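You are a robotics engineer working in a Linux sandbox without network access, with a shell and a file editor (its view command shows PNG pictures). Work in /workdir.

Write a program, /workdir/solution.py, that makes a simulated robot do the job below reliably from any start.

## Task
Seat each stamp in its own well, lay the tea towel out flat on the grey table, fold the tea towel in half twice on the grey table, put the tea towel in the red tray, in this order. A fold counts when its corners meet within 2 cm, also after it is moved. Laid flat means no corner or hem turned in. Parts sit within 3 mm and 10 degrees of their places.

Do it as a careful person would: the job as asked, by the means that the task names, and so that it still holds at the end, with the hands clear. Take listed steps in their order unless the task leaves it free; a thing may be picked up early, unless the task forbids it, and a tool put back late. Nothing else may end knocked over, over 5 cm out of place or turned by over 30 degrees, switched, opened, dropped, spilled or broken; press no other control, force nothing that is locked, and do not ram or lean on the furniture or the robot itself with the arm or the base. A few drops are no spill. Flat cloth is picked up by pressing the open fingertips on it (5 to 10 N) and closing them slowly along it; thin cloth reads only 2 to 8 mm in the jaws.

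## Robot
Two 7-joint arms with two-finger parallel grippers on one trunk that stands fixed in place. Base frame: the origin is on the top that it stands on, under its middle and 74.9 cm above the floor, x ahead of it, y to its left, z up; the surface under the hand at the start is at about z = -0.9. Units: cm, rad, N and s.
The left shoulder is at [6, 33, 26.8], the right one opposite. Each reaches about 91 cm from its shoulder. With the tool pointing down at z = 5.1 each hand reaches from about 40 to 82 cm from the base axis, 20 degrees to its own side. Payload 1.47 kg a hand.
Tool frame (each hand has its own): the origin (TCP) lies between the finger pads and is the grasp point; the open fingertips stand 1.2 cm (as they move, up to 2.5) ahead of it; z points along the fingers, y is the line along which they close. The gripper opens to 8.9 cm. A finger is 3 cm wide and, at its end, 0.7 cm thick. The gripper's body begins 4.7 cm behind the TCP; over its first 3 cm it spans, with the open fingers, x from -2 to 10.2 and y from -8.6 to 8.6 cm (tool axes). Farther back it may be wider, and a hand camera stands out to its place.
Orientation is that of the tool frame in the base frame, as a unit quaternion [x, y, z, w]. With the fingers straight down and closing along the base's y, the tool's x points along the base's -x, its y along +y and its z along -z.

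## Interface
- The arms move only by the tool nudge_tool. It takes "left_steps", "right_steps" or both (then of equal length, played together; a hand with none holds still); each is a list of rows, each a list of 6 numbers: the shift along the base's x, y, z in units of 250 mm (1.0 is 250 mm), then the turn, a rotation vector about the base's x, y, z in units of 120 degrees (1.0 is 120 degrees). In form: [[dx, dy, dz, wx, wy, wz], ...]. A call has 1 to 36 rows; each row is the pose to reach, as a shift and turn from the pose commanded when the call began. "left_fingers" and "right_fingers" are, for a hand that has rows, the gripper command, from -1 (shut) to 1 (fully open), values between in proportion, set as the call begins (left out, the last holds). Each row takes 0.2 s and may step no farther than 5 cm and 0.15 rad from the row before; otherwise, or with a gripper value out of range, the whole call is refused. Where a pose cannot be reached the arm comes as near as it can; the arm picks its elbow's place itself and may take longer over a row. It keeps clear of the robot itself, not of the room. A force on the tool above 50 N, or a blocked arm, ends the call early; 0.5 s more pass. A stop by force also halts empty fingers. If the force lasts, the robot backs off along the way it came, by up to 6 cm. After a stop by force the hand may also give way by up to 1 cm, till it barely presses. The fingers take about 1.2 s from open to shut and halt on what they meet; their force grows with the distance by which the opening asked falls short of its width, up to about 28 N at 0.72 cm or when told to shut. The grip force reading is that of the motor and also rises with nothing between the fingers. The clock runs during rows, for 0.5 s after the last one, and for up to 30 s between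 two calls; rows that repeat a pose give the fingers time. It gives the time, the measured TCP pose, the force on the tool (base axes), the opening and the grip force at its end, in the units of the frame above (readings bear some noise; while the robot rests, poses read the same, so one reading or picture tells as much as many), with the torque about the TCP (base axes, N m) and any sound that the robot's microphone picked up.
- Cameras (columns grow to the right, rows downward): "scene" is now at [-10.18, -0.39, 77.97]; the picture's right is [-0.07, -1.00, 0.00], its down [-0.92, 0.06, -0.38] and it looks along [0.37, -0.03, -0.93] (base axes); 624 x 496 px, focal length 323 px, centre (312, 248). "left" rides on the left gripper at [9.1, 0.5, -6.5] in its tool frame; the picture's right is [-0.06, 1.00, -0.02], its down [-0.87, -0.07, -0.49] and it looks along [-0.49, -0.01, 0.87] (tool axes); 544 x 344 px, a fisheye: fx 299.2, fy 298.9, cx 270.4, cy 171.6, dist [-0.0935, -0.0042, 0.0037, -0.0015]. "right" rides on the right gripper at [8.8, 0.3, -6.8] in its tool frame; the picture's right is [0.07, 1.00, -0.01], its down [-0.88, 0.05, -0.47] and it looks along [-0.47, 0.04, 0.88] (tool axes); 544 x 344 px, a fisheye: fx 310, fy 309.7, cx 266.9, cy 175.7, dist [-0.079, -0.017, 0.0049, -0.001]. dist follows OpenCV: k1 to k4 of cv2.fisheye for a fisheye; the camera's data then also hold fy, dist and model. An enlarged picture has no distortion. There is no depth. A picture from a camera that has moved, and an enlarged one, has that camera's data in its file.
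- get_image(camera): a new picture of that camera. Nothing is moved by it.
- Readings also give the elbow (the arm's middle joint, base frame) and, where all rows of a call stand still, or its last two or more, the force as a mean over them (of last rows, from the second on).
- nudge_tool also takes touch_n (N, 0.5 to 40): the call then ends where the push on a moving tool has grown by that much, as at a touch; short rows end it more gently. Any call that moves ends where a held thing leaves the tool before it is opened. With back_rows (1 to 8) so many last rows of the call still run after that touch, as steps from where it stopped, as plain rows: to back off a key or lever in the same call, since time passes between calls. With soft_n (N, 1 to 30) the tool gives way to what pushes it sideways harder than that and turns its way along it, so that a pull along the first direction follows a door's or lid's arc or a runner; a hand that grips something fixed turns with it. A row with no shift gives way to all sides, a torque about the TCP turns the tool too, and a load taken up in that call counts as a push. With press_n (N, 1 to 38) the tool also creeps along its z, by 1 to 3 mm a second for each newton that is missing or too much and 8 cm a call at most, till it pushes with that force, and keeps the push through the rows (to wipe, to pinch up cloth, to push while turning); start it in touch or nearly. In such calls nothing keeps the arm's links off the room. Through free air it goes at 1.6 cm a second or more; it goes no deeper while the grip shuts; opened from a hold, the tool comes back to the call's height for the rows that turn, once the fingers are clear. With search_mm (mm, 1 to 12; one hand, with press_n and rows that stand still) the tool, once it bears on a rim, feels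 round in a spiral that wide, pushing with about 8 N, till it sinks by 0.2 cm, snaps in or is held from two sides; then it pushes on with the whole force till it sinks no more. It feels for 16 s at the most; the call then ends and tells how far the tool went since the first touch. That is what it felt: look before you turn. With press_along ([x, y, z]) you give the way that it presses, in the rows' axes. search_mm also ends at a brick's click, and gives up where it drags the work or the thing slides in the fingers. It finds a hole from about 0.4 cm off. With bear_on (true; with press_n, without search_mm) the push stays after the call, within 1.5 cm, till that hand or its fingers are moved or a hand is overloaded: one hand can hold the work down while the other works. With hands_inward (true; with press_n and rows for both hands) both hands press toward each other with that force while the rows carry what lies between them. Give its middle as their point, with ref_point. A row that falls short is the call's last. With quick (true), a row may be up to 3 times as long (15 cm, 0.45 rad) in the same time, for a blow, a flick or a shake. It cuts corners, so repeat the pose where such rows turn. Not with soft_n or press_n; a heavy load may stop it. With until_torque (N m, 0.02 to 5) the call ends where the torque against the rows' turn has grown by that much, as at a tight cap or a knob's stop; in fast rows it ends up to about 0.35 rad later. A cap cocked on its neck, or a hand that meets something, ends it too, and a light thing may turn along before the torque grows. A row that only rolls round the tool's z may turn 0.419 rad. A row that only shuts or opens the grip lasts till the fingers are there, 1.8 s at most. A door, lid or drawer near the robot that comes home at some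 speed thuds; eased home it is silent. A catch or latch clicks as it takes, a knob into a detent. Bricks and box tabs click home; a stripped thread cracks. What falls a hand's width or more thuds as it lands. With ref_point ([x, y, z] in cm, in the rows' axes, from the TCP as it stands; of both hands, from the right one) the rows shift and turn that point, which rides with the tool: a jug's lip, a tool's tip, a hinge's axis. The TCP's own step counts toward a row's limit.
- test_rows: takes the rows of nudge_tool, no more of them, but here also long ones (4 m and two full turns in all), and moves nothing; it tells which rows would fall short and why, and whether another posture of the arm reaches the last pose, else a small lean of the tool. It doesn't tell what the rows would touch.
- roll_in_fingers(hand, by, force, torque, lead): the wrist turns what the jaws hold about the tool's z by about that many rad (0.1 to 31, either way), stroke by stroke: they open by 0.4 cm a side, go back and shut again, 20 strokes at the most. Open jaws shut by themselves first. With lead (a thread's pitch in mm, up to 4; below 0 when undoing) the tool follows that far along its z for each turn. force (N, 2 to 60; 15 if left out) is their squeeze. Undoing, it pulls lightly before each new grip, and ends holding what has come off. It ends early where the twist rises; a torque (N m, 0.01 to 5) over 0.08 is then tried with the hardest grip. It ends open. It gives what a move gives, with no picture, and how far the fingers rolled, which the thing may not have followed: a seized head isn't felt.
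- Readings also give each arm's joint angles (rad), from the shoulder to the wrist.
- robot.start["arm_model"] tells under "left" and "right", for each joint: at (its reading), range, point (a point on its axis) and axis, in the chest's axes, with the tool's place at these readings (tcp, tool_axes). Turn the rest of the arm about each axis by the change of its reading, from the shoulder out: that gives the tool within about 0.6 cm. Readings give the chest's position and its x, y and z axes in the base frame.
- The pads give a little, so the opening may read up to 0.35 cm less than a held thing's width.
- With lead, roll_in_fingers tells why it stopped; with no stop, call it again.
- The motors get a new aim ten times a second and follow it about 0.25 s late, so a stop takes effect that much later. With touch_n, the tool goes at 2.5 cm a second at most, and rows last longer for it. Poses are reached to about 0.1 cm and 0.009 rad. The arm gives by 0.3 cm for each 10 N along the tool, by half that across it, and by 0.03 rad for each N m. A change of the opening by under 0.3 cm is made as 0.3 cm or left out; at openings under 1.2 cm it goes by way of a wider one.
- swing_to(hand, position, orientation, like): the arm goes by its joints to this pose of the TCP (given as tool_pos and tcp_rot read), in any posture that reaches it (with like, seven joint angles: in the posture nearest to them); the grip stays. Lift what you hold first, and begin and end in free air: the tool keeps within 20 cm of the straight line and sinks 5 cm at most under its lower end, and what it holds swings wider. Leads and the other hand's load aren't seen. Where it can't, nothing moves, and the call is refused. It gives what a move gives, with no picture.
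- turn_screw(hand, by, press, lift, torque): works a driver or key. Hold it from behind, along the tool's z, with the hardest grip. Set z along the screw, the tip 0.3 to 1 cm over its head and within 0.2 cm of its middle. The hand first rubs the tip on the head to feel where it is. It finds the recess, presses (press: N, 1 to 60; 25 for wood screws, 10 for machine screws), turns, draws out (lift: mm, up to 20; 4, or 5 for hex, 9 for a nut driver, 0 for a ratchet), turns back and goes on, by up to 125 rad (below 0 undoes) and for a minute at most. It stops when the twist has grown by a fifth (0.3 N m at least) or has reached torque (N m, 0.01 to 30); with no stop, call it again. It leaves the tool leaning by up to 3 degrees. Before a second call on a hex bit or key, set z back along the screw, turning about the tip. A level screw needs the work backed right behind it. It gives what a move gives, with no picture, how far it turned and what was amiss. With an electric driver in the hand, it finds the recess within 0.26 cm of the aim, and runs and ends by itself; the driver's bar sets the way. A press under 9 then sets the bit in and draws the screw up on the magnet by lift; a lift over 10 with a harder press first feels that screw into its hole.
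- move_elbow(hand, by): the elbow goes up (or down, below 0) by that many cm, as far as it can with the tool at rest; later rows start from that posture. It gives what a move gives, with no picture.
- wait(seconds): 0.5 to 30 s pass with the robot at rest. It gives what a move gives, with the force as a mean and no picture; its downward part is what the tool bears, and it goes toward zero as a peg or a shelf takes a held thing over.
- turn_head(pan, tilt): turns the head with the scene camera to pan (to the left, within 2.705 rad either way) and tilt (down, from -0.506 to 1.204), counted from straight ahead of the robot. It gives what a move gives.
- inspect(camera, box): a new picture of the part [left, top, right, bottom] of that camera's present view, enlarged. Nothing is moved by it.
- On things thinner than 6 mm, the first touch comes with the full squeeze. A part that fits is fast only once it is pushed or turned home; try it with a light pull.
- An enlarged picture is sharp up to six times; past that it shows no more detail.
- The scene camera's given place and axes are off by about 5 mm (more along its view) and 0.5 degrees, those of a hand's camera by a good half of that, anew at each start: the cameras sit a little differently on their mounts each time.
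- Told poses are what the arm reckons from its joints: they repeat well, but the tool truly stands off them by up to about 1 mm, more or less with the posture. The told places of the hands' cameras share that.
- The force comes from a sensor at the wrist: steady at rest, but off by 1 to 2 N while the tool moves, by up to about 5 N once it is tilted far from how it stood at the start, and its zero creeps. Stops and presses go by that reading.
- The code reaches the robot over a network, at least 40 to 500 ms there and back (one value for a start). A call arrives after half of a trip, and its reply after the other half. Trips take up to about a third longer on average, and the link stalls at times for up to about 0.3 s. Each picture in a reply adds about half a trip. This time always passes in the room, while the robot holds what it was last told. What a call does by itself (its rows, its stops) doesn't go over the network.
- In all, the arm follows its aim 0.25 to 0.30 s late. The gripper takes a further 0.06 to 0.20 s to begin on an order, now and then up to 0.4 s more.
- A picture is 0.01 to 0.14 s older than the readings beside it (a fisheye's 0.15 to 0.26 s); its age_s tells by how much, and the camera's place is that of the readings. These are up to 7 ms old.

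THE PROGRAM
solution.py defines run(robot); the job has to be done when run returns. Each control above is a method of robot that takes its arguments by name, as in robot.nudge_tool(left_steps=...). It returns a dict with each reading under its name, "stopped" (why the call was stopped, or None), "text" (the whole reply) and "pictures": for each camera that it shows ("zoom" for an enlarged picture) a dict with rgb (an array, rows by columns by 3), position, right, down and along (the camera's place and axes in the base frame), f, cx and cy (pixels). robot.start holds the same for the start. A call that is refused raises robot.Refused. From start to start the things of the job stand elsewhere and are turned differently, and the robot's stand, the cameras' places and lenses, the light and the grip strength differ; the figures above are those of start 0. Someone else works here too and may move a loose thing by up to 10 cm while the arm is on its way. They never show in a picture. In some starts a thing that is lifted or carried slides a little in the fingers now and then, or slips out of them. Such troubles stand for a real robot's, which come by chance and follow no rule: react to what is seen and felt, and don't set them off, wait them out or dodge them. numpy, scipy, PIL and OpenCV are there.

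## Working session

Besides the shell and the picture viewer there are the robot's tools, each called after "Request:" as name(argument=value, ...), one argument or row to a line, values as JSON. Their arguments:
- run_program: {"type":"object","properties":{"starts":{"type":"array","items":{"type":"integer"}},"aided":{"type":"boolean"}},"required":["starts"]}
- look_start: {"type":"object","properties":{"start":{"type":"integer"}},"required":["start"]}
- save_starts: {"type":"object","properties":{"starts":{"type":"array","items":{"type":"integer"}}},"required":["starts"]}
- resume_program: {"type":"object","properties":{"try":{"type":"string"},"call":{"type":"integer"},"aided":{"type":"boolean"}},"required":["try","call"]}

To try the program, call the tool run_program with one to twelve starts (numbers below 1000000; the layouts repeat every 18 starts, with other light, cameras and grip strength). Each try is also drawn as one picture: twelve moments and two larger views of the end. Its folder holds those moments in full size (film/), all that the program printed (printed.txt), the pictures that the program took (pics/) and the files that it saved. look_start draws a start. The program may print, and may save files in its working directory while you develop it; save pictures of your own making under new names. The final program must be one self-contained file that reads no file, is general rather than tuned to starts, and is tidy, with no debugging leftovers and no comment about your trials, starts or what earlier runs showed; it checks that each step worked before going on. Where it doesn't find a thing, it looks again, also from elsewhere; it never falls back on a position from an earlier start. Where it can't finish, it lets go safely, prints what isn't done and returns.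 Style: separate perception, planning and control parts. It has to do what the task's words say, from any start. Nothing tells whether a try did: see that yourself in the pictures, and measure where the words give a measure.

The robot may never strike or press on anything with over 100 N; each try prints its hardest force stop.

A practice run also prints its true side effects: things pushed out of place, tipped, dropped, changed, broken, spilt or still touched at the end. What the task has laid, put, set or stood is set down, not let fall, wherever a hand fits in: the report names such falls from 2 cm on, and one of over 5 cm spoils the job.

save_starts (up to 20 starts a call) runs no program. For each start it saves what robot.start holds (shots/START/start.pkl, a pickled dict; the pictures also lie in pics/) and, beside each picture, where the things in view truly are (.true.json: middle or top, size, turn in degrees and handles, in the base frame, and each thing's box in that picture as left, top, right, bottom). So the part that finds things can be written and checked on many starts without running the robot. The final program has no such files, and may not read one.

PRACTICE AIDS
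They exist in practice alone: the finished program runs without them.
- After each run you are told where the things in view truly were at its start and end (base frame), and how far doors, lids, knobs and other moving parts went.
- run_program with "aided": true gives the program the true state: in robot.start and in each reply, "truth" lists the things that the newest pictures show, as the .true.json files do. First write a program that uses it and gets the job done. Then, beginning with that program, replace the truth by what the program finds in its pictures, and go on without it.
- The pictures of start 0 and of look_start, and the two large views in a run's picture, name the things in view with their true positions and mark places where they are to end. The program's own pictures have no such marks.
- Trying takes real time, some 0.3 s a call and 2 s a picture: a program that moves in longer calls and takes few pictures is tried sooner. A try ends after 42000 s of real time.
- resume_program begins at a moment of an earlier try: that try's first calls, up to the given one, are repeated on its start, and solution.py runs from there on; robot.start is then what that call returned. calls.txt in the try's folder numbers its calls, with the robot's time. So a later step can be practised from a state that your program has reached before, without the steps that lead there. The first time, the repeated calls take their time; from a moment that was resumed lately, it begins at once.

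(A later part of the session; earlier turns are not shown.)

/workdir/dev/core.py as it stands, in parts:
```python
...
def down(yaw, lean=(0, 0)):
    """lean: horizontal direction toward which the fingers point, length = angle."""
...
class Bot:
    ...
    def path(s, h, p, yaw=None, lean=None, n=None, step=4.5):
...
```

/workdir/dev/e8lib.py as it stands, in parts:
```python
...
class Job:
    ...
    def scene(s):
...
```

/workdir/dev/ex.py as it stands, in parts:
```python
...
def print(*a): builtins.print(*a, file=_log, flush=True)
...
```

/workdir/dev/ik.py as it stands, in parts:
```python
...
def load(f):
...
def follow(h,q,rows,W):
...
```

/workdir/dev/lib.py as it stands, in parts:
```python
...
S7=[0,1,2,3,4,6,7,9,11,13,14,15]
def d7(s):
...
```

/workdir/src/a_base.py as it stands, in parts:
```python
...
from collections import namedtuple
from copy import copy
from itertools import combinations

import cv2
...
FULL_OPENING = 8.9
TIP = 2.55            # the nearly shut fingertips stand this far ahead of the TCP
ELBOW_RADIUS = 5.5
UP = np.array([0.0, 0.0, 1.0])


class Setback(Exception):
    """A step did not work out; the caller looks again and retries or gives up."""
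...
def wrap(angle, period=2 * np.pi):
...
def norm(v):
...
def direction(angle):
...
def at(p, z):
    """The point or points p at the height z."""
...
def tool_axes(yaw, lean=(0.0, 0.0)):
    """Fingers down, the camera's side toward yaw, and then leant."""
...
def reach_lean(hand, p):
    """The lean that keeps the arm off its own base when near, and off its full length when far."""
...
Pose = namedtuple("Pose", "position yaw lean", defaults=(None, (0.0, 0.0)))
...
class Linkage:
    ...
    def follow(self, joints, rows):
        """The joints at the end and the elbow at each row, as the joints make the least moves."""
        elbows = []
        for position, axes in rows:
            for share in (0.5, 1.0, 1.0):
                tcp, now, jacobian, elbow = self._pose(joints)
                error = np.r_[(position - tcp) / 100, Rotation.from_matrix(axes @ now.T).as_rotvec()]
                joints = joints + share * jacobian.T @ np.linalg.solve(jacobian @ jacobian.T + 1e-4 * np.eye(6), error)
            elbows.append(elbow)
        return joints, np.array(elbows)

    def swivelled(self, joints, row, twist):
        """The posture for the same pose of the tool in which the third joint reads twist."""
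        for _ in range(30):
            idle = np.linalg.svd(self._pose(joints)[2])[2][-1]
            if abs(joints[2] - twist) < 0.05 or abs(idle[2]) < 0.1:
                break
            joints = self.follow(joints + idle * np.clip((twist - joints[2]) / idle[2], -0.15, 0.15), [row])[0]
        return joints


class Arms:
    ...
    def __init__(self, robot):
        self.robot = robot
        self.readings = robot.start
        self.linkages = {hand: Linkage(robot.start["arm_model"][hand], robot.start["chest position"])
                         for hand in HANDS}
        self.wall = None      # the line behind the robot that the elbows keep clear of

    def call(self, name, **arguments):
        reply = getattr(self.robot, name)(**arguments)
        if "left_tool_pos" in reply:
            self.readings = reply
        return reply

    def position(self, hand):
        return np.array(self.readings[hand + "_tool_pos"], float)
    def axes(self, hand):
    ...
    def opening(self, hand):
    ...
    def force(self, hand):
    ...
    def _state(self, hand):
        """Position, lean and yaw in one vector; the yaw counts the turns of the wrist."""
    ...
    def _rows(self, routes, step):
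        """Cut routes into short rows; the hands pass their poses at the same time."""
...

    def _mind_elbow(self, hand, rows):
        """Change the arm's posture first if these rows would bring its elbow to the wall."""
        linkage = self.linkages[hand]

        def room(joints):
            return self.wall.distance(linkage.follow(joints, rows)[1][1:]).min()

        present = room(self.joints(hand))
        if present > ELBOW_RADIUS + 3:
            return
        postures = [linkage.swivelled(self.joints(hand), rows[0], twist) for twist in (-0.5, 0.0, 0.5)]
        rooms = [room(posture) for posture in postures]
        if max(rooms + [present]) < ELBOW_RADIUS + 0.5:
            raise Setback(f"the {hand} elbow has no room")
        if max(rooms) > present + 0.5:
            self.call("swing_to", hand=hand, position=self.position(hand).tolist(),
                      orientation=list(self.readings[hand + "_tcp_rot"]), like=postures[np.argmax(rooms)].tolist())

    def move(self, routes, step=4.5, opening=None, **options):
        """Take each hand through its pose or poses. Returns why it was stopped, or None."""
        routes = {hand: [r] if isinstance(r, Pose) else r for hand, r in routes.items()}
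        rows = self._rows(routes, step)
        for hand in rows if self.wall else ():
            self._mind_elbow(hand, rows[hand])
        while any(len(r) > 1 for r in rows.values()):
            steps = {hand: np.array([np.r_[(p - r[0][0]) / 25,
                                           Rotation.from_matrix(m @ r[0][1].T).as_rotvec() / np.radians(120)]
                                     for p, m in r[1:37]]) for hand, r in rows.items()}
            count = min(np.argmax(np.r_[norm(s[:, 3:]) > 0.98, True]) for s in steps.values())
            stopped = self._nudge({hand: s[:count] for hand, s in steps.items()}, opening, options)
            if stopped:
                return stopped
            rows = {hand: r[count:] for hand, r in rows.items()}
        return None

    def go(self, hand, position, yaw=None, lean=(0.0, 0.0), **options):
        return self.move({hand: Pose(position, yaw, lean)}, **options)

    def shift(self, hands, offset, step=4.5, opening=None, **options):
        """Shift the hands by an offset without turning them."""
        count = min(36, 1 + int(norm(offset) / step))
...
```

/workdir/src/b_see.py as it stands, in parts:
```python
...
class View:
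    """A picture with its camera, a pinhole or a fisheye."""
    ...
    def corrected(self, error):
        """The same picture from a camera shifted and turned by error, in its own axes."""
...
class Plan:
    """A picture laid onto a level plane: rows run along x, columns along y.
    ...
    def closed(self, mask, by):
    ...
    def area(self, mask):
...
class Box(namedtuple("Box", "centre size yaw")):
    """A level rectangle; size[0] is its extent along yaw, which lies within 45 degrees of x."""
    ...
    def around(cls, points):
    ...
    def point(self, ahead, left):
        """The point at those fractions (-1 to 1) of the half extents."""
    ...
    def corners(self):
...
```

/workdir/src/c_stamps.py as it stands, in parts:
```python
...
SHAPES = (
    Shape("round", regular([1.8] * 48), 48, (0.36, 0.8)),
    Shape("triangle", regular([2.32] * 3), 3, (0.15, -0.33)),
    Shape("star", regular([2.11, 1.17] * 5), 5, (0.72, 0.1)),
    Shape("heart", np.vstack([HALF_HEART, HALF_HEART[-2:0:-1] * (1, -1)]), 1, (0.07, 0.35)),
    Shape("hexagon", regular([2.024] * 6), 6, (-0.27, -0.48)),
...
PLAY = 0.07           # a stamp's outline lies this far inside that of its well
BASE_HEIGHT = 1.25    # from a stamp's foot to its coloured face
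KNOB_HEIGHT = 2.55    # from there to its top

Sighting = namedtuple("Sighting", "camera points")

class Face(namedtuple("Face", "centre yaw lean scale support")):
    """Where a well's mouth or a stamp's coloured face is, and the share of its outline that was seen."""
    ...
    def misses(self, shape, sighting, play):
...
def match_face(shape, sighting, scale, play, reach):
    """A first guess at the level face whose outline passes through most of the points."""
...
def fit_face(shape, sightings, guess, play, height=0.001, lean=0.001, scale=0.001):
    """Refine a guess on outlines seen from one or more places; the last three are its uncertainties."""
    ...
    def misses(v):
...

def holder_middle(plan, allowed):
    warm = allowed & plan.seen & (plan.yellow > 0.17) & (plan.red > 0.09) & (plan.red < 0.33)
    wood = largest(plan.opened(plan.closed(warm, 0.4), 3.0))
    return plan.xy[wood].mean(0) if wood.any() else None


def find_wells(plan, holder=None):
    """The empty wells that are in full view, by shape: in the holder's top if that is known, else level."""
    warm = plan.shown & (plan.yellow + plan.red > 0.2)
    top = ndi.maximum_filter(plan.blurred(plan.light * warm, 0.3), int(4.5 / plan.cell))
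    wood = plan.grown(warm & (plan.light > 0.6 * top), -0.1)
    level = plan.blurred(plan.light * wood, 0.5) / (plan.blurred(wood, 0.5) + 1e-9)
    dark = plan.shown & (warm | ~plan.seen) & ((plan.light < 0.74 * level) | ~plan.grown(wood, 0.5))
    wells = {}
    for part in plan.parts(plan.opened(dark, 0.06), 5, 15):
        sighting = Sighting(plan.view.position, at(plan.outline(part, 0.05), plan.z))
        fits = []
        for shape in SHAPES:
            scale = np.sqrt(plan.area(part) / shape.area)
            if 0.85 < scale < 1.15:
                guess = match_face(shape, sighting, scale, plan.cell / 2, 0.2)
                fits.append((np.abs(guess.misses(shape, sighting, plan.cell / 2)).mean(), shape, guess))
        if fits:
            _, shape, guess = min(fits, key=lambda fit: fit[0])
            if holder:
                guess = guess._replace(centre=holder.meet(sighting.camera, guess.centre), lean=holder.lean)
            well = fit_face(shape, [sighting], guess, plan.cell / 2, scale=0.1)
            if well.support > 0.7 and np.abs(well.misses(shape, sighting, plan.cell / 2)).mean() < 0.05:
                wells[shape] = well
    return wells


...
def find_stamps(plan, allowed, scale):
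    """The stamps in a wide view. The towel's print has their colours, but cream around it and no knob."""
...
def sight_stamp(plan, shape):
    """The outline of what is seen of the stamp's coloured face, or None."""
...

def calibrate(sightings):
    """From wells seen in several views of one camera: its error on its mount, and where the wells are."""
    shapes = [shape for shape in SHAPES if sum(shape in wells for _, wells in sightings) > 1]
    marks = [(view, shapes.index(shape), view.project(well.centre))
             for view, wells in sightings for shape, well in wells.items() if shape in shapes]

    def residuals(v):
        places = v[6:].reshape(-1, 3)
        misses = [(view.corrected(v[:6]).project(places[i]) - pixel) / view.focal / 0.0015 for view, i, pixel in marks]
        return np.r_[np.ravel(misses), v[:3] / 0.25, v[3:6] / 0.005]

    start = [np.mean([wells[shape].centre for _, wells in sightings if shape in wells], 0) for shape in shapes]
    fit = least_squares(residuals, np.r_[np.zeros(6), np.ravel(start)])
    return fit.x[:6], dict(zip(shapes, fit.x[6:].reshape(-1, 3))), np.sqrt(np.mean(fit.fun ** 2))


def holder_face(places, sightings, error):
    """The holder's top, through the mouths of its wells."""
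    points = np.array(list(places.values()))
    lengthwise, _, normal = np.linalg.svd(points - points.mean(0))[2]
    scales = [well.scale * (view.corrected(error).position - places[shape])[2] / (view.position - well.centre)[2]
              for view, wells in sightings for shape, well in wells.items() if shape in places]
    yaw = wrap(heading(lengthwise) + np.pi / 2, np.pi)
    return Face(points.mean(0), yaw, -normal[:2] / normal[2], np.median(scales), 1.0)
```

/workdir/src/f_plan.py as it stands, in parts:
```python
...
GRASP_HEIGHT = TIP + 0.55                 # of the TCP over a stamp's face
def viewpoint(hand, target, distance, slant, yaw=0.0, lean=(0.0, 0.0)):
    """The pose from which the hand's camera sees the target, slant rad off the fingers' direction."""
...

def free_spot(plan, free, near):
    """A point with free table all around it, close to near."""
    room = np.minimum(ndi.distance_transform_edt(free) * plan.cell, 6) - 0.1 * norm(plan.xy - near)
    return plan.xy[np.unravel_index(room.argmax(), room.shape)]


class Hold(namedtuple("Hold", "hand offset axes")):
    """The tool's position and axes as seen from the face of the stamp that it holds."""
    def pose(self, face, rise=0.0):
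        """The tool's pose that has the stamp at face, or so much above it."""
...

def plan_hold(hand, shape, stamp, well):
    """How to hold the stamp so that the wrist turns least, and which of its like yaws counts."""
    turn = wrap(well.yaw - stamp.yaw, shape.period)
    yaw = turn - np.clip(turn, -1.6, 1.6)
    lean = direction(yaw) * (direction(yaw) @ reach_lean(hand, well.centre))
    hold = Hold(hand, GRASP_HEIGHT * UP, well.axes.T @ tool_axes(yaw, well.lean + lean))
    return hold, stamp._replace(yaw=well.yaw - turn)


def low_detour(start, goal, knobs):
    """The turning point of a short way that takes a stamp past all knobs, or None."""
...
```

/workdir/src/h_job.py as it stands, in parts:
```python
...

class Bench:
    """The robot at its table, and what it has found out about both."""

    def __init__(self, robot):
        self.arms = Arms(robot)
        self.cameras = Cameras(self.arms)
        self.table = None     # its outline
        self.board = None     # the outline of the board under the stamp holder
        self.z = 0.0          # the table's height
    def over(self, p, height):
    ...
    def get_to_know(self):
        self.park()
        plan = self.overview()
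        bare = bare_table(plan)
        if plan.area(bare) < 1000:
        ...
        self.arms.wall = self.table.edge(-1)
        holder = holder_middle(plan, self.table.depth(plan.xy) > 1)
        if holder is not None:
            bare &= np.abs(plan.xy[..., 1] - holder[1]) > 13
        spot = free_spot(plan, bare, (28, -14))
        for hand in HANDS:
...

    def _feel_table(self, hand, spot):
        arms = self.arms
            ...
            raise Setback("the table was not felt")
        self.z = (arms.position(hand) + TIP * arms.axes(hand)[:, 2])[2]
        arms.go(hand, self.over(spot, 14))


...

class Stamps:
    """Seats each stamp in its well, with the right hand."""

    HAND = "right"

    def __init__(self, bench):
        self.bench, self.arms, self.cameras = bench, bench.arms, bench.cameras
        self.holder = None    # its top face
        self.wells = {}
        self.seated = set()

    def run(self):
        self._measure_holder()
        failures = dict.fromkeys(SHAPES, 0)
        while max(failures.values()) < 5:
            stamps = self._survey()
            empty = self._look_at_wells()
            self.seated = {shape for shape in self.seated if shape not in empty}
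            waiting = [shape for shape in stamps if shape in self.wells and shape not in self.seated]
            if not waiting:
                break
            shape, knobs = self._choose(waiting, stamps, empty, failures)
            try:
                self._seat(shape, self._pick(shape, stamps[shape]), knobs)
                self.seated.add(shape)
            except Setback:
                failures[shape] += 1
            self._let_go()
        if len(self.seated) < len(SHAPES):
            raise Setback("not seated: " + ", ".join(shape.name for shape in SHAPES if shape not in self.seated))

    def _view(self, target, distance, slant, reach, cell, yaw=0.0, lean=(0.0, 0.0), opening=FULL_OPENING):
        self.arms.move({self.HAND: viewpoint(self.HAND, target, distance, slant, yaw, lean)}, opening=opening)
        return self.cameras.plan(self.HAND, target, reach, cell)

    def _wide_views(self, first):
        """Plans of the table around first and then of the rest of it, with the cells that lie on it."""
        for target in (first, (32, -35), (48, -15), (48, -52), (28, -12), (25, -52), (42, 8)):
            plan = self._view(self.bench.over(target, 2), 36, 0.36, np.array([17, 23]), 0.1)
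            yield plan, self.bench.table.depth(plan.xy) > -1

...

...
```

```bash
cd /workdir && cat > dev/t5.py <<'E'
import sys; sys.path.insert(0,'dev')
from ik import *
import json
for s in (5,3,13,14):
    M=load(f'runs/019_start{s}/moves.pkl')
    T=json.load(open(glob.glob(f'shots/{s}/pics/*scene.true.json')[0]))
    T=T if isinstance(T,list) else T.get('things',T)
    t=[x for x in T if x['name']=='grey table' and 'top' in x][0]
    ang=np.radians(t['yaw']+90); d=np.array([np.cos(ang),np.sin(ang)]); p=np.array(t['top'][:2])-39*d
    print(s,'wall',p,d,[ (x['name'],x.get('centre'),x.get('size')) for x in T if 'switch' in x['name']])
    E=[(round((np.array(m['after']['right_elbow'][:2])-p)@d,1),m['n'],m['name']) for m in M]
    print(sorted(E)[:8], sum(m['name']=='swing_to' for m in M))
    if s==5:
        for m in M:
            if 164<m['n']<177 or m['name']=='swing_to':
                a=m['after'];print(m['n'],m['name'],a['right_tool_pos'],a['right_elbow'],round((np.array(a['right_elbow'][:2])-p)@d,1),a['right_joint angles'],R.from_quat(a['right_tcp_rot']).as_matrix()[:,2])
    print('q2 range',np.percentile([m['after']['right_joint angles'][2] for m in M],[0,10,50,90,100]))
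E
python3 dev/t5.py; python3 dev/vw.py 19 5,14 '_seen_hold' 6 250 0:18
```

```text
5 wall [-20.6  -6.3] [1. 0.] []
[(np.float64(4.9), 201, 'nudge_tool'), (np.float64(5.0), 188, 'nudge_tool'), (np.float64(5.0), 189, 'nudge_tool'), (np.float64(5.0), 190, 'swing_to'), (np.float64(5.4), 173, 'nudge_tool'), (np.float64(5.4), 174, 'nudge_tool'), (np.float64(5.4), 220, 'nudge_tool'), (np.float64(5.4), 221, 'nudge_tool')] 11
165 nudge_tool [31.25, -46.22, 15.92] [-1.3, -24.39, 54.41] 19.3 [-0.75, -0.557, 0.26, 2.733, 0.168, 0.991, -0.627] [-0.03  0.02 -1.  ]
167 nudge_tool [22.78, -45.28, 10.79] [-0.49, -24.4, 54.5] 20.1 [-0.822, -0.543, 0.206, 2.868, 0.11, 1.068, -0.717] [-0.21  0.15 -0.97]
169 nudge_tool [27.49, -43.51, 8.14] [-2.39, -24.21, 54.01] 18.2 [-0.682, -0.586, 0.297, 3.016, 0.246, 0.71, -0.614] [-0.01 -0.   -1.  ]
171 nudge_tool [28.41, -43.63, 7.83] [-14.0, -49.2, 41.7] 6.6 [0.489, -1.103, -1.192, 2.948, -1.115, 1.115, 0.293] [ 0.06  0.02 -1.  ]
172 swing_to [28.78, -43.98, 11.36] [-15.1, -44.59, 44.29] 5.5 [0.325, -1.038, -0.944, 2.951, -0.883, 1.056, 0.143] [ 0.1   0.   -0.99]
173 nudge_tool [28.76, -43.75, 11.21] [-15.2, -44.5, 44.2] 5.4 [0.321, -1.042, -0.942, 2.962, -0.894, 1.047, 0.138] [ 0.11 -0.   -0.99]
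174 nudge_tool [28.78, -43.75, 11.21] [-15.2, -44.5, 44.2] 5.4 [0.321, -1.044, -0.942, 2.962, -0.895, 1.047, 0.138] [ 0.11 -0.   -0.99]
175 swing_to [30.3, -43.58, 11.61] [-13.59, -45.1, 45.59] 7.0 [0.368, -0.983, -0.939, 2.93, -0.873, 0.998, 0.145] [ 0.12 -0.01 -0.99]
176 nudge_tool [30.27, -43.56, 15.6] [-7.99, -46.89, 49.11] 12.6 [0.571, -0.822, -0.915, 2.663, -0.59, 1.286, 0.077] [-0.14  0.07 -0.99]
181 swing_to [31.13, -46.28, 15.83] [1.6, -20.19, 53.31] 22.2 [-1.04, -0.618, 0.536, 2.724, 0.354, 1.035, -0.789] [-0.03  0.02 -1.  ]
187 swing_to [29.24, -44.89, 11.43] [-14.4, -43.1, 45.99] 6.2 [0.274, -0.97, -0.915, 2.946, -0.853, 0.983, 0.105] [ 0.12 -0.01 -0.99]
190 swing_to [29.31, -44.64, 11.69] [-15.61, -48.2, 40.51] 5.0 [0.442, -1.176, -1.045, 2.916, -1.018, 1.183, 0.23] [ 0.12 -0.01 -0.99]
196 swing_to [31.2, -46.26, 16.04] [0.59, -21.58, 53.8] 21.2 [-0.946, -0.592, 0.452, 2.721, 0.283, 1.023, -0.726] [-0.04  0.02 -1.  ]
202 swing_to [28.39, -43.32, 8.13] [-14.0, -48.11, 42.89] 6.6 [0.454, -1.063, -1.147, 2.958, -1.063, 1.075, 0.251] [ 0.07  0.02 -1.  ]
205 swing_to [30.78, -44.08, 10.2] [-12.5, -44.49, 47.09] 8.1 [0.351, -0.908, -0.997, 2.939, -0.897, 0.887, 0.12] [ 0.14  0.01 -0.99]
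213 swing_to [31.32, -46.36, 15.83] [0.7, -22.29, 54.07] 21.3 [-0.925, -0.569, 0.433, 2.716, 0.262, 1.016, -0.716] [-0.04  0.02 -1.  ]
219 swing_to [29.56, -44.34, 11.26] [-13.92, -46.0, 44.69] 6.7 [0.396, -1.016, -0.986, 2.915, -0.915, 1.063, 0.185] [ 0.09 -0.01 -1.  ]
222 swing_to [30.94, -44.44, 11.5] [-13.59, -45.92, 45.07] 7.0 [0.391, -0.997, -1.002, 2.915, -0.929, 0.984, 0.166] [ 0.15  0.   -0.99]
q2 range [-1.23 -1.   -0.    0.38  0.67]
3 wall [-21.59  -5.68] [1.   0.02] []
[(np.float64(13.0), 11, 'nudge_tool'), (np.float64(14.9), 180, 'nudge_tool'), (np.float64(15.0), 144, 'nudge_tool'), (np.float64(15.0), 156, 'nudge_tool'), (np.float64(15.1), 168, 'nudge_tool'), (np.float64(15.6), 170, 'nudge_tool'), (np.float64(15.7), 76, 'nudge_tool'), (np.float64(16.0), 25, 'nudge_tool')] 0
q2 range [-0.19 -0.07  0.17  0.44  0.76]
13 wall [-16.95   0.1 ] [ 1.   -0.09] []
[(np.float64(13.8), 11, 'nudge_tool'), (np.float64(13.8), 13, 'nudge_tool'), (np.float64(14.3), 25, 'nudge_tool'), (np.float64(15.1), 29, 'nudge_tool'), (np.float64(15.1), 61, 'nudge_tool'), (np.float64(15.2), 51, 'nudge_tool'), (np.float64(15.2), 100, 'nudge_tool'), (np.float64(15.3), 83, 'nudge_tool')] 0
q2 range [-0.33 -0.11  0.09  0.29  0.53]
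14 wall [-18.25  -5.64] [1.   0.05] []
[(np.float64(9.0), 11, 'nudge_tool'), (np.float64(11.5), 106, 'nudge_tool'), (np.float64(12.0), 46, 'nudge_tool'), (np.float64(12.3), 29, 'nudge_tool'), (np.float64(12.4), 25, 'nudge_tool'), (np.float64(12.4), 84, 'nudge_tool'), (np.float64(12.4), 128, 'nudge_tool'), (np.float64(12.8), 62, 'nudge_tool')] 0
q2 range [-0.32 -0.24  0.09  0.33  0.67]
26
```

View /workdir/out/m.png

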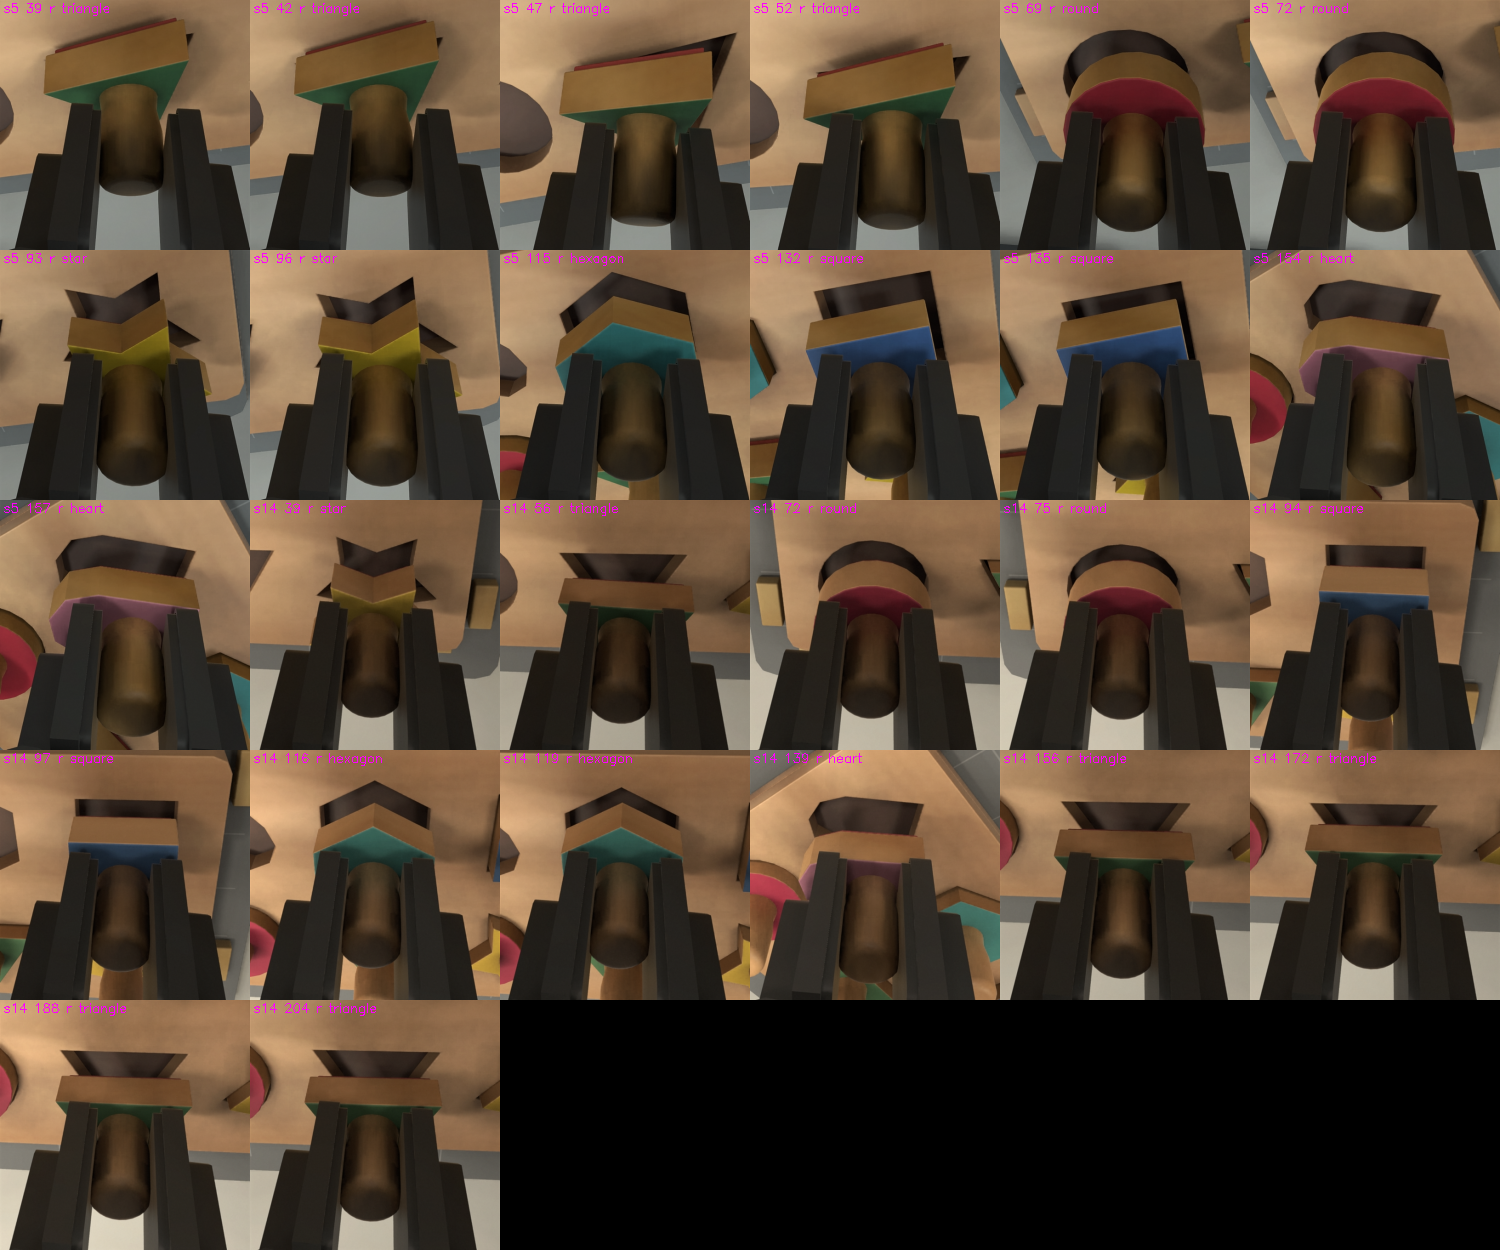

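```bash
cd /workdir && cat > dev/t5.py <<'E'
import sys; sys.path.insert(0,'dev')
from ik import *
for s in (5,3,13,14):
    M=load(f'runs/019_start{s}/moves.pkl'); out=[]
    for m in M:
        rows=m['args'].get('right_steps')
        if not rows or 'press_n' in m['args'] or 'touch_n' in m['args']: continue
        q0=np.array(m['before']['right_joint angles']); q1=np.array(m['after']['right_joint angles'])
        mx=0
        for k in range(1,len(rows)+1,1 if q0[3]>2.8 or q1[3]>2.8 else 100):
            mx=max(mx,follow('right',q0,rows[:k],np.ones(7))[0][3])
        q,E=follow('right',q0,rows,np.ones(7))
        out.append((round(mx,3),m['n'],round(q1[3],3),round(q1[2]-q[2],2),round(q1[5],2),round(np.hypot(*(np.array(m['after']['right_tool_pos'][:2])-(6,-33))),1),m['after']['right_tool_pos'][2]))
    print(s)
    for o in sorted(out)[::-1][:9]: print('  ',*o)
    print('  swivel',[(o[1],float(o[0]),float(o[3])) for o in out if abs(o[3])>0.1])
E
python3 dev/t5.py
```

```text
5
   3.314 218 2.941 -1.21 1.18 24.6 7.78
   3.307 171 2.948 -1.07 1.12 24.8 7.83
   3.306 201 2.993 -1.2 1.12 23.5 7.8
   3.274 186 2.937 -1.33 1.04 25.8 8.1
   3.067 77 3.067 0.0 0.61 21.8 4.87
   3.043 73 3.046 0.0 0.69 22.1 6.35
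   3.037 71 3.039 -0.0 0.7 22.1 6.36
   3.035 68 3.03 0.03 0.71 22.3 6.75
   3.026 78 2.937 -0.0 0.9 21.9 8.95
  swivel [(171, 3.307, -1.07), (186, 3.274, -1.33), (201, 3.306, -1.2), (218, 3.314, -1.21)]
3
   3.087 148 3.081 0.0 0.54 22.8 4.99
   3.081 85 3.081 -0.0 0.57 22.6 5.08
   3.077 172 3.075 -0.0 0.55 22.8 4.97
   3.075 160 3.077 -0.0 0.53 22.9 4.73
   3.074 184 3.074 0.0 0.54 23.0 4.95
   3.068 41 3.068 -0.0 0.57 23.3 5.62
   3.06 81 3.06 -0.01 0.66 22.9 6.71
   3.06 38 3.058 0.02 0.65 23.3 7.0
   3.059 79 3.063 -0.0 0.66 22.8 6.6
  swivel []
13
   3.058 47 3.056 0.0 0.58 22.5 4.89
   3.049 152 3.049 0.0 0.67 21.2 5.02
   3.041 41 3.042 0.0 0.65 22.6 6.13
   3.039 43 3.042 0.0 0.65 22.6 6.12
   3.037 38 3.04 0.03 0.67 22.6 6.48
   3.03 146 3.032 0.01 0.73 21.5 6.15
   3.026 148 3.023 -0.0 0.72 21.7 6.12
   3.026 143 3.028 0.03 0.75 21.4 6.53
   3.02 48 2.937 -0.0 0.87 22.6 8.96
  swivel []
14
   3.032 9 3.032 0.02 0.6 22.7 4.09
   3.011 11 2.784 -0.01 1.17 22.7 13.45
   2.957 80 2.957 -0.0 0.48 26.7 4.79
   2.953 74 2.951 0.0 0.55 26.6 6.06
   2.951 71 2.957 -0.0 0.56 26.6 6.36
   2.949 76 2.944 -0.0 0.55 26.8 6.06
   2.948 154 2.946 -0.0 0.46 27.2 4.5
   2.947 81 2.93 -0.0 0.67 26.7 8.87
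   2.943 155 2.927 -0.0 0.57 27.2 6.42
  swivel []
```

```bash
cd /workdir
python3 - <<'E'
import re
p='/workdir/src/a_base.py'; s=open(p).read()
s=s.replace('''        """The joints at the end and the elbow at each row, as the joints make the least moves."""
        elbows = []''','''        """The joints and the elbow at each row, as the joints make the least moves."""
        postures, elbows = [], []''')
s=s.replace('''            elbows.append(elbow)
        return joints, np.array(elbows)''','''            postures.append(joints)
            elbows.append(elbow)
        return np.array(postures), np.array(elbows)''')
s=s.replace("-0.15, 0.15), [row])[0]\n","-0.15, 0.15), [row])[0][0]\n")
i=s.index('    def _mind_elbow')
s=s[:i]+'''    def _mind_elbow(self, hand, rows):
        """Refuse rows that fold the arm too far; change its posture first if its elbow would near the wall."""
        linkage, joints = self.linkages[hand], self.joints(hand)

        def room(start):
            postures, elbows = linkage.follow(start, rows[1:])
            if postures[:, 3].max() > max(ELBOW_LIMIT, joints[3] + 0.01):
                return 0.0
            return self.wall.distance(elbows).min()

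        present, enough = room(joints), ELBOW_RADIUS + 3
        if present > min(enough, self.wall.distance(self.readings[hand + "_elbow"]) - 0.7):
            return
        postures = [linkage.swivelled(joints, rows[0], twist) for twist in (-0.5, 0.0, 0.5)]
        rooms = [room(posture) for posture in postures]
        if max(rooms + [present]) < ELBOW_RADIUS + 1.5:
            raise Setback(f"the {hand} elbow has no room")
        if max(rooms) > present + 0.5:
            self.call("swing_to", hand=hand, position=self.position(hand).tolist(),
                      orientation=list(self.readings[hand + "_tcp_rot"]), like=postures[np.argmax(rooms)].tolist())

    def move(self, routes, step=4.5, opening=None, **options):
        """Take each hand through its pose or poses. Tells whether a touch ended the move."""
        routes = {hand: [r] if isinstance(r, Pose) else r for hand, r in routes.items()}
        rows = self._rows(routes, step)
        for hand in rows if self.wall else ():
            self._mind_elbow(hand, rows[hand])
        while any(len(r) > 1 for r in rows.values()):
            steps = {hand: np.array([np.r_[(p - r[0][0]) / 25,
                                           Rotation.from_matrix(m @ r[0][1].T).as_rotvec() / np.radians(120)]
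                                     for p, m in r[1:37]]) for hand, r in rows.items()}
            count = min(np.argmax(np.r_[norm(s[:, 3:]) > 0.98, True]) for s in steps.values())
            stopped = self._nudge({hand: s[:count] for hand, s in steps.items()}, opening, options)
            if not stopped:
                rows = {hand: r[count:] for hand, r in rows.items()}
            elif "left the tool" in stopped and not self.gripping & set(routes):
                return self.move(routes, step, opening, **options)
            elif "touch_n" in options and "left the tool" not in stopped and "blocked" not in stopped:
                return True
            else:
                raise Setback(stopped)
        return False

    def go(self, hand, position, yaw=None, lean=(0.0, 0.0), **options):
        return self.move({hand: Pose(position, yaw, lean)}, **options)

    def shifted(self, hand, offset):
        """The hand's present pose, moved by an offset."""
        state = self._state(hand)
        return Pose(state[:3] + offset, None, state[3:5])

    def shift(self, hands, offset, **options):
        return self.move({hand: self.shifted(hand, offset) for hand in hands}, **options)

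    def stay(self, hands, opening=None, rows=1, **options):
        """Keep the hands where they are, while the fingers move or the tools press."""
        self._nudge({hand: np.zeros((rows, 6)) for hand in hands}, opening, options)

    def _nudge(self, steps, opening, options):
        arguments = {hand + "_steps": s.tolist() for hand, s in steps.items()}
        if opening is not None:
            command = float(np.clip(2 * opening / FULL_OPENING - 1, -1, 1))
            arguments.update({hand + "_fingers": command for hand in steps})
            self.gripping = self.gripping | set(steps) if opening == 0 else self.gripping - set(steps)
        return self.call("nudge_tool", **arguments, **options)["stopped"]


'''
s=s.replace('''ELBOW_RADIUS = 5.5
''','''ELBOW_RADIUS = 5.5
ELBOW_LIMIT = 3.13    # folded farther, the arm swings its elbow out by itself
''')
s=s.replace('''elbows keep clear of

    def call(self, name, **arguments):
        reply = getattr(self.robot, name)(**arguments)
''','''elbows keep clear of
        self.gripping = set()

    def call(self, name, **arguments):
        try:
            reply = getattr(self.robot, name)(**arguments)
        except self.robot.Refused as refusal:
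            raise Setback(str(refusal)) from refusal
''')
open(p,'w').write(s)

p='/workdir/src/c_stamps.py'; s=open(p).read()
s=s.replace('''def holder_middle(plan, allowed):
''','''def find_holder(plan, allowed):
    """The outline of the wooden holder, or None."""
''').replace("return plan.xy[wood].mean(0) if wood.any() else None","return Box.around(plan.xy[wood]) if plan.area(wood) > 80 else None")
i=s.index('def holder_face')
s=s[:i]+'''def holder_face(places, sightings, error):
    """The holder's top, through the mouths of its wells."""
    points = np.array(list(places.values()))
    spread = points - points.mean(0)
    slope = np.linalg.solve(spread[:, :2].T @ spread[:, :2] + np.eye(2), spread[:, :2].T @ spread[:, 2])
    scales = [well.scale * (view.corrected(error).position - places[shape])[2] / (view.position - well.centre)[2]
              for view, wells in sightings for shape, well in wells.items() if shape in places]
    return Face(points.mean(0), 0.0, slope, np.median(scales), 1.0)


'''
s=s.replace('''def calibrate(sightings):''','''def locate_stamp(shape, sightings, scale):
    """The stamp's face, with its height and lean, from two or more sightings that agree; else None."""
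    if len(sightings) < 2 or None in sightings:
        return None
    first = fit_face(shape, sightings[:1], match_face(shape, sightings[0], scale, PLAY, 0.6), PLAY, height=0.5, lean=0.1)
    face = fit_face(shape, sightings, first, PLAY, height=0.5, lean=0.3, scale=0.01)
    if norm(face.lean) < 0.1:
        face = fit_face(shape, sightings, face._replace(lean=np.zeros(2)), PLAY, height=0.5, scale=0.01)
    agreeing = sum(np.mean(np.abs(face.misses(shape, sighting, PLAY)) < 0.05) > 0.25 for sighting in sightings)
    return face if agreeing > 1 else None


def calibrate(sightings):''')
s=s.replace("KNOB_HEIGHT = 2.55    # from there to its top\n","KNOB_HEIGHT = 2.55    # from there to its top\nWELL_DEPTH = 0.85\n")
open(p,'w').write(s)

p='/workdir/src/f_plan.py'; s=open(p).read()
s=s.replace('''def plan_hold(hand, shape, stamp, well):
    """How to hold the stamp so that the wrist turns least, and which of its like yaws counts."""
    turn = wrap(well.yaw - stamp.yaw, shape.period)
    yaw = turn - np.clip(turn, -1.6, 1.6)
    lean = direction(yaw) * (direction(yaw) @ reach_lean(hand, well.centre))
    hold = Hold(hand, GRASP_HEIGHT * UP, well.axes.T @ tool_axes(yaw, well.lean + lean))
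    return hold, stamp._replace(yaw=well.yaw - turn)
''','''def plan_hold(hand, shape, stamp, goal):
    """A hold that turns the wrist least and leaves the arm room at both ends, and which like yaw counts."""
    turn = wrap(goal.yaw - stamp.yaw, shape.period)
    yaw = turn - np.clip(turn, -1.9, 1.9)
    needs = []
    for face, own in ((goal, yaw), (stamp, yaw - turn)):
        wanted = reach_lean(hand, at(face.centre[:2] - 24 * face.lean, 9.0))
        needs.append(np.clip(wanted @ direction(own), -0.25, 0.25))
    lean = direction(yaw) * max(needs, key=abs)
    hold = Hold(hand, GRASP_HEIGHT * UP, goal.axes.T @ tool_axes(yaw, goal.lean + lean))
    return hold, stamp._replace(yaw=goal.yaw - turn)
''')
open(p,'w').write(s)

p='/workdir/src/h_job.py'; s=open(p).read()
s=s.replace('''        holder = holder_middle(plan, self.table.depth(plan.xy) > 1)
        if holder is not None:
            bare &= np.abs(plan.xy[..., 1] - holder[1]) > 13
''','''        holder = find_holder(plan, self.table.depth(plan.xy) > 1)
        if holder:
            self.board = board_under(holder)
            bare &= self.board.depth(plan.xy) < 0
''').replace("[:, 2])[2]\n        arms.go(hand, self.over(spot, 14))","[:, 2])[2] + TOUCH_GIVE\n        arms.go(hand, self.over(spot, 14), opening=FULL_OPENING)").replace("spot = free_spot(plan, bare, (28, -14))","spot = free_spot(plan, bare & (plan.xy[..., 0] > 18), (28, -14))")
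s=s.replace('''class Bench:''','''TOUCH_GIVE = 0.12     # how far the arm gives at a light touch


class Bench:''')
i=s.index('class Stamps:')
s=s[:i]+'''class Stamps:
    """Seats each stamp in its well, with the right hand."""

    HAND = "right"

    def __init__(self, bench):
        self.bench, self.arms, self.cameras = bench, bench.arms, bench.cameras
        self.holder = None    # its top face
        self.seated = {}      # the faces of the stamps that were seen to sit in their wells

    def run(self):
        self._measure_holder()
        tries = dict.fromkeys(SHAPES, 0)
        while True:
            stamps, spare = self._survey()
            wells = self._inspect_holder(stamps)
            stamps.update(self.seated)
            waiting = [shape for shape in stamps if shape not in self.seated and tries[shape] < 6]
            if not waiting:
                break
            shape = min(waiting, key=lambda one: (tries[one], *awkwardness(one, stamps, wells, self.holder)))
            aside = wells.get(shape, stamps[shape])._replace(centre=at(spare, self.holder.centre[2]), lean=np.zeros(2))
            with suppress(Setback):
                hold = self._pick(shape, stamps[shape], wells.get(shape, aside))
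                if shape not in wells or not self._seat(hold, wells[shape], knobs_around(shape, stamps), tries[shape]):
                    self._carry(hold, aside, knobs_around(shape, stamps))
            tries[shape] += 1
            self._let_go()
        if len(self.seated) < len(SHAPES):
            raise Setback("not seated: " + ", ".join(shape.name for shape in SHAPES if shape not in self.seated))

    def _view(self, target, distance, slant, reach, cell, yaw=0.0, lean=(0.0, 0.0), opening=FULL_OPENING):
        self.arms.move({self.HAND: viewpoint(self.HAND, target, distance, slant, yaw, lean)}, opening=opening)
        return self.cameras.plan(self.HAND, target, reach, cell)

    def _wide_views(self):
        """Plans of the board and then of the table around it, with the cells that lie on the table."""
        targets = [(38, -35), (30, -35), (48, -15), (48, -52), (28, -12), (25, -52), (42, 8)]
        for target in ([self.bench.board.point(0.2, 0)] if self.bench.board else []) + targets:
            plan = self._view(self.bench.over(target, 2), 36, 0.36, np.array([19, 23]), 0.1)
            yield plan, self.bench.table.depth(plan.xy) > -1

    def _measure_holder(self):
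        """See the wells from all sides; that tells where they are and how the camera sits."""
        for plan, on_table in self._wide_views():
            box = find_holder(plan, on_table)
            if not box:
                continue
            sightings = []
            for distance, yaw, lean in ((25, -1.7, (0, 0)), (22, 0, (0, 0.45)), (19, 0, (0, 0)), (32, 0, (-0.4, 0)),
                                        (22, 0, (0, -0.45)), (25, 1.7, (0, 0))):
                close = self._view(self.bench.over(box.centre, 2), distance, 0.35, 10.5, 0.04, yaw, lean)
                sightings.append((close.view, find_wells(close)))
            if sum(len(wells) > 1 for _, wells in sightings) < 4:
                continue
            error, places, misfit = calibrate(sightings)
            if misfit < 2:
                self.cameras.errors[self.HAND] = error
                self.holder = holder_face(places, sightings, error)
                self.bench.board = board_under(box)
                return
        raise Setback("the stamp holder was not found")

    def _survey(self):
        """Where the holder and the stamps are now, and a spare place to put one down."""
        stamps, spare = {}, None
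        for plan, on_table in self._wide_views():
            if spare is None:
                box = find_holder(plan, on_table)
                if box:
                    self.holder = self.holder._replace(centre=at(box.centre, self.holder.centre[2]), yaw=box.yaw)
                    self.bench.board = board_under(box)
                grey = on_table & plan.seen & (np.abs(plan.yellow + 0.04) < 0.08) & (np.abs(plan.red) < 0.08)
                spare = free_spot(plan, plan.closed(grey, 0.3), self.bench.board.point(0.3, 0), 4.5)
            stamps = {**find_stamps(plan, on_table, self.holder.scale), **stamps}
            if all(shape in stamps or shape in self.seated for shape in SHAPES):
                break
        return stamps, spare

    def _inspect_holder(self, stamps):
        """Look at the holder until each well is seen empty or with its stamp seated. Gives the empty ones."""
        holder, wells, sightings = self.holder, {}, {shape: [] for shape in SHAPES}
        height = (BASE_HEIGHT - WELL_DEPTH) * holder.scale
        for yaw, lean in ((0, (0, 0)), (0, (0, 0.45)), (0, (0, -0.45)), (1.5, (0, 0))):
            plan = self._view(holder.centre, 22 + 2 * yaw, 0.3, 11, 0.04, yaw, lean)
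            wells = {**find_wells(plan, holder), **wells}
            self.seated = {shape: face for shape, face in self.seated.items() if shape not in wells}
            for shape in stamps.keys() - wells.keys() - self.seated.keys():
                place = at(stamps[shape].centre, holder.centre[2] + height)
                sightings[shape] += filter(None, [sight_stamp(Plan(plan.view, place, 3.5, 0.03, plan.grey, False), shape)])
                face = locate_stamp(shape, sightings[shape], holder.scale)
                if face and sits_in_well(face, holder):
                    self.seated[shape] = face
            if len(wells) + len(self.seated) == len(SHAPES):
                break
        return wells

    def _pick(self, shape, stamp, goal):
        """Look at the stamp from above and from the side, and take it by its knob."""
        arms, hand, scale = self.arms, self.HAND, self.holder.scale
        hold, stamp = plan_hold(hand, shape, stamp._replace(lean=np.zeros(2)), goal)
        above = sight_stamp(self._view(stamp.centre, 16, 0.2, 3.5, 0.02, hold.pose(stamp).yaw, opening=3.4), shape)
        if above is None:
            raise Setback("the stamp has gone")
        seen = fit_face(shape, [above], match_face(shape, above, scale, PLAY, 0.5), PLAY, height=0.5, lean=0.1)
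        hold, seen = plan_hold(hand, shape, seen._replace(lean=np.zeros(2)), goal)
        arms.move({hand: hold.pose(seen, 3.6)})
        stamp = locate_stamp(shape, [above, sight_stamp(self.cameras.plan(hand, seen.centre, 3.2, 0.02), shape)], scale)
        if stamp is None:
            raise Setback("the stamp has moved")
        hold, stamp = plan_hold(hand, shape, stamp, goal)
        arms.move({hand: hold.pose(stamp, 2.9)}, step=2)
        if arms.move({hand: hold.pose(stamp)}, step=0.5, touch_n=5):
            if (self._held_face(hold).centre - stamp.centre) @ stamp.up > 0.8:
                raise Setback("the fingers met something")
        arms.stay([hand], 0)
        self._check_hold()
        return hold

    def _check_hold(self):
        if not 0.9 < self.arms.opening(self.HAND) < 2.2:
            raise Setback("the stamp is not in the fingers")

    def _held_face(self, hold):
        return hold.face(self.arms.position(self.HAND), self.arms.axes(self.HAND), self.holder.scale)

    def _carry(self, hold, goal, knobs):
        """Take the stamp to just over the goal, as low as the other stamps allow."""
        start, rise = self._held_face(hold), BASE_HEIGHT * goal.scale + 1.3
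        turn = low_detour(start.centre[:2], goal.centre[:2], knobs)
        z = max(goal.centre[2] + rise + (KNOB_HEIGHT * goal.scale if turn is None else 0), start.centre[2] + 1.2)
        way = [start._replace(centre=at(start.centre, z), lean=goal.lean), goal._replace(centre=at(goal.centre, z))]
        if turn is not None:
            way.insert(1, goal._replace(centre=at(turn, z)))
        self.arms.move({self.HAND: [hold.pose(start, 1.0)] + [hold.pose(face) for face in way] + [hold.pose(goal, rise)]},
                       step=1.8)
        self._check_hold()

    def _seat(self, hold, well, knobs, earlier_tries):
        """Lower the stamp into its well, feeling for it if it lands on the rim. Tells whether it went in."""
        def depth():
            return BASE_HEIGHT * well.scale - (self._held_face(hold).centre - well.centre) @ well.up

        self._carry(hold, well, knobs)
        self.arms.move({self.HAND: hold.pose(well, -0.3)}, step=0.25, touch_n=3)
        touched = depth()
        if touched < 0.6 + 0.1 * earlier_tries:
            self.arms.stay([self.HAND], rows=2, press_n=6, search_mm=4, press_along=[0, 0, -1])
        return depth() > min(0.6, touched + 0.4)

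    def _let_go(self):
        """Set down what is still held, open and rise."""
        arms, hand = self.arms, self.HAND
        if hand in arms.gripping and arms.opening(hand) > 0.5 and arms.force(hand)[2] < 1.5:
            with suppress(Setback):
                arms.shift([hand], -7 * UP, step=0.3, touch_n=3)
        arms.stay([hand], 3.0)
        arms.shift([hand], 4 * UP, step=2)


'''
open(p,'w').write(s)

p='/workdir/src/f_plan.py'; s=open(p).read()
s=s.replace('''def free_spot(plan, free, near):
    """A point with free table all around it, close to near."""
    room = np.minimum(ndi.distance_transform_edt(free) * plan.cell, 6) - 0.1 * norm(plan.xy - near)
''','''def free_spot(plan, free, near, enough=6.0):
    """A point with free table all around it, close to near."""
    room = ndi.distance_transform_edt(np.pad(free, 1))[1:-1, 1:-1] * plan.cell
    room = np.minimum(room, enough) - 0.1 * norm(plan.xy - near)
''')
s=s.rstrip()+'''


def knobs_around(shape, stamps):
    return [face.centre[:2] for other, face in stamps.items() if other is not shape]


def awkwardness(shape, stamps, wells, holder):
    """Ranks the stamps: first those that can be carried low, and near wells before the far ones hide them."""
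    if shape not in wells:
        return 2, norm(stamps[shape].centre - holder.centre)
    hemmed_in = low_detour(stamps[shape].centre[:2], wells[shape].centre[:2], knobs_around(shape, stamps)) is None
    ahead, aside = (wells[shape].centre - holder.centre) @ holder.axes[:, :2]
    return int(hemmed_in), ahead + 0.3 * abs(aside)


'''
open(p,'w').write(s)

p='/workdir/src/c_stamps.py'; s=open(p).read()
s=s.replace('''def find_wells(plan''','''def board_under(holder):
    """The board is nearly as grey as the table, but its cleats keep the holder at its near end."""
    return Box(holder.centre + 7.3 * direction(holder.yaw), np.array([33.0, 21.4]), holder.yaw)


def find_wells(plan''')
s=s.replace('''def calibrate(sightings):''','''def sits_in_well(face, holder):
    """Within the holder's outline a stamp can be level and this low only in a well."""
    ahead, aside, height = (face.centre - holder.centre) @ holder.axes / holder.scale
    return abs(ahead) < 5 and abs(aside) < 8 and abs(height - BASE_HEIGHT + WELL_DEPTH) < 0.28 and norm(face.lean) < 0.15


def calibrate(sightings):''')
open(p,'w').write(s)
p='/workdir/src/a_base.py'; s=open(p).read()
s=s.replace("from copy import copy\nfrom itertools import combinations\n","from contextlib import suppress\nfrom copy import copy\n")
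open(p,'w').write(s)
E
cat > dev/t6.py <<'E'
import sys; sys.path.insert(0,'dev')
from lib import *
import vw
for s in S7:
    V,T=d7(s); h=T['wooden stamp holder']; b=T['grey project board']; zt=[t for t in [T['grey table']]][0]
    z=h['centre'][2]+h['size'][2]/2
    for k in ('survey_f','scene'):
        v=View(V[k]); c=at(np.array(b['centre'][:2])+(3,0),z if k!='scene' else z-2); pl=Plan(v,c,np.array([19,23]),0.1 if k!='scene' else .25)
        B=find_holder(pl,pl.xy[...,0]<54)
        if B is None: print(s,k,None); continue
        TB=Box(np.array(b['centre'][:2]),np.array(b['size'][:2]),np.radians(b['yaw']-90))
        print(s,k,B.centre-h['centre'][:2],B.size,round(np.degrees(B.yaw)-h['yaw']+90,1),'yb err',round(board_under(B).corners()[:,1].max()-TB.corners()[:,1].max(),1), b['size'])
E
python3 dev/t6.py
```

```text
0 survey_f [0.48 0.22] [11.66 16.12] 0.1 yb err -1.9 [19.6, 28.7, 1.0]
0 scene [2.08 1.15] [12.01 11.7 ] 1.0 yb err -1.0 [19.6, 28.7, 1.0]
1 survey_f [ 0.7  -0.03] [13.23 18.35] 1.4 yb err -2.0 [21.1, 29.3, 0.9]
1 scene [0.74 3.68] [12.96 11.61] 0.5 yb err 1.4 [21.1, 29.3, 0.9]
2 survey_f [ 0.2  -0.07] [12.3  17.37] -0.3 yb err -3.2 [20.2, 31.2, 1.0]
2 scene [0.68 1.77] [12.73 13.7 ] -1.0 yb err -1.6 [20.2, 31.2, 1.0]
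3 survey_f [ 0.58 -0.55] [12.24 17.21] -0.1 yb err -4.5 [20.2, 29.4, 0.9]
3 scene [1.93 4.03] [12.75 11.75] 1.0 yb err -0.0 [20.2, 29.4, 0.9]
4 survey_f [ 0.73 -0.31] [11.44 15.88] 0.2 yb err -5.2 [20.5, 32.2, 1.0]
4 scene [0.87 2.55] [11.83  9.12] -0.8 yb err -2.7 [20.5, 32.2, 1.0]
6 survey_f [ 0.48 -0.  ] [12.27 16.69] 0.2 yb err -2.9 [18.6, 29.1, 1.0]
6 scene [1.49 1.98] [12.44 12.3 ] -0.0 yb err -0.9 [18.6, 29.1, 1.0]
7 survey_f [0.48 0.61] [11.77 16.34] -0.8 yb err -3.7 [18.9, 31.5, 1.1]
7 scene [0.79 3.05] [12.01 10.36] -0.4 yb err -1.1 [18.9, 31.5, 1.1]
9 survey_f [0.45 0.21] [12.26 17.02] 0.0 yb err -4.0 [20.3, 30.5, 1.1]
9 scene [0.78 1.7 ] [12.25 15.5 ] -2.0 yb err -3.4 [20.3, 30.5, 1.1]
11 survey_f [ 0.34 -0.23] [13.6  18.55] -0.2 yb err -4.3 [21.2, 30.8, 1.0]
11 scene [-0.08  3.15] [13.15 11.88] 0.1 yb err -0.8 [21.2, 30.8, 1.0]
13 survey_f [0.5  1.85] [13.  14.3] 0.0 yb err -3.1 [20.5, 31.3, 0.9]
13 scene [1.1  3.38] [13.    9.75] 0.0 yb err -1.6 [20.5, 31.3, 0.9]
14 survey_f None
14 scene None
15 survey_f [ 0.63 -0.16] [12.05 16.74] -0.9 yb err -3.5 [20.6, 29.8, 1.0]
15 scene [1.   1.87] [12.56 13.77] -0.1 yb err -1.5 [20.6, 29.8, 1.0]
```

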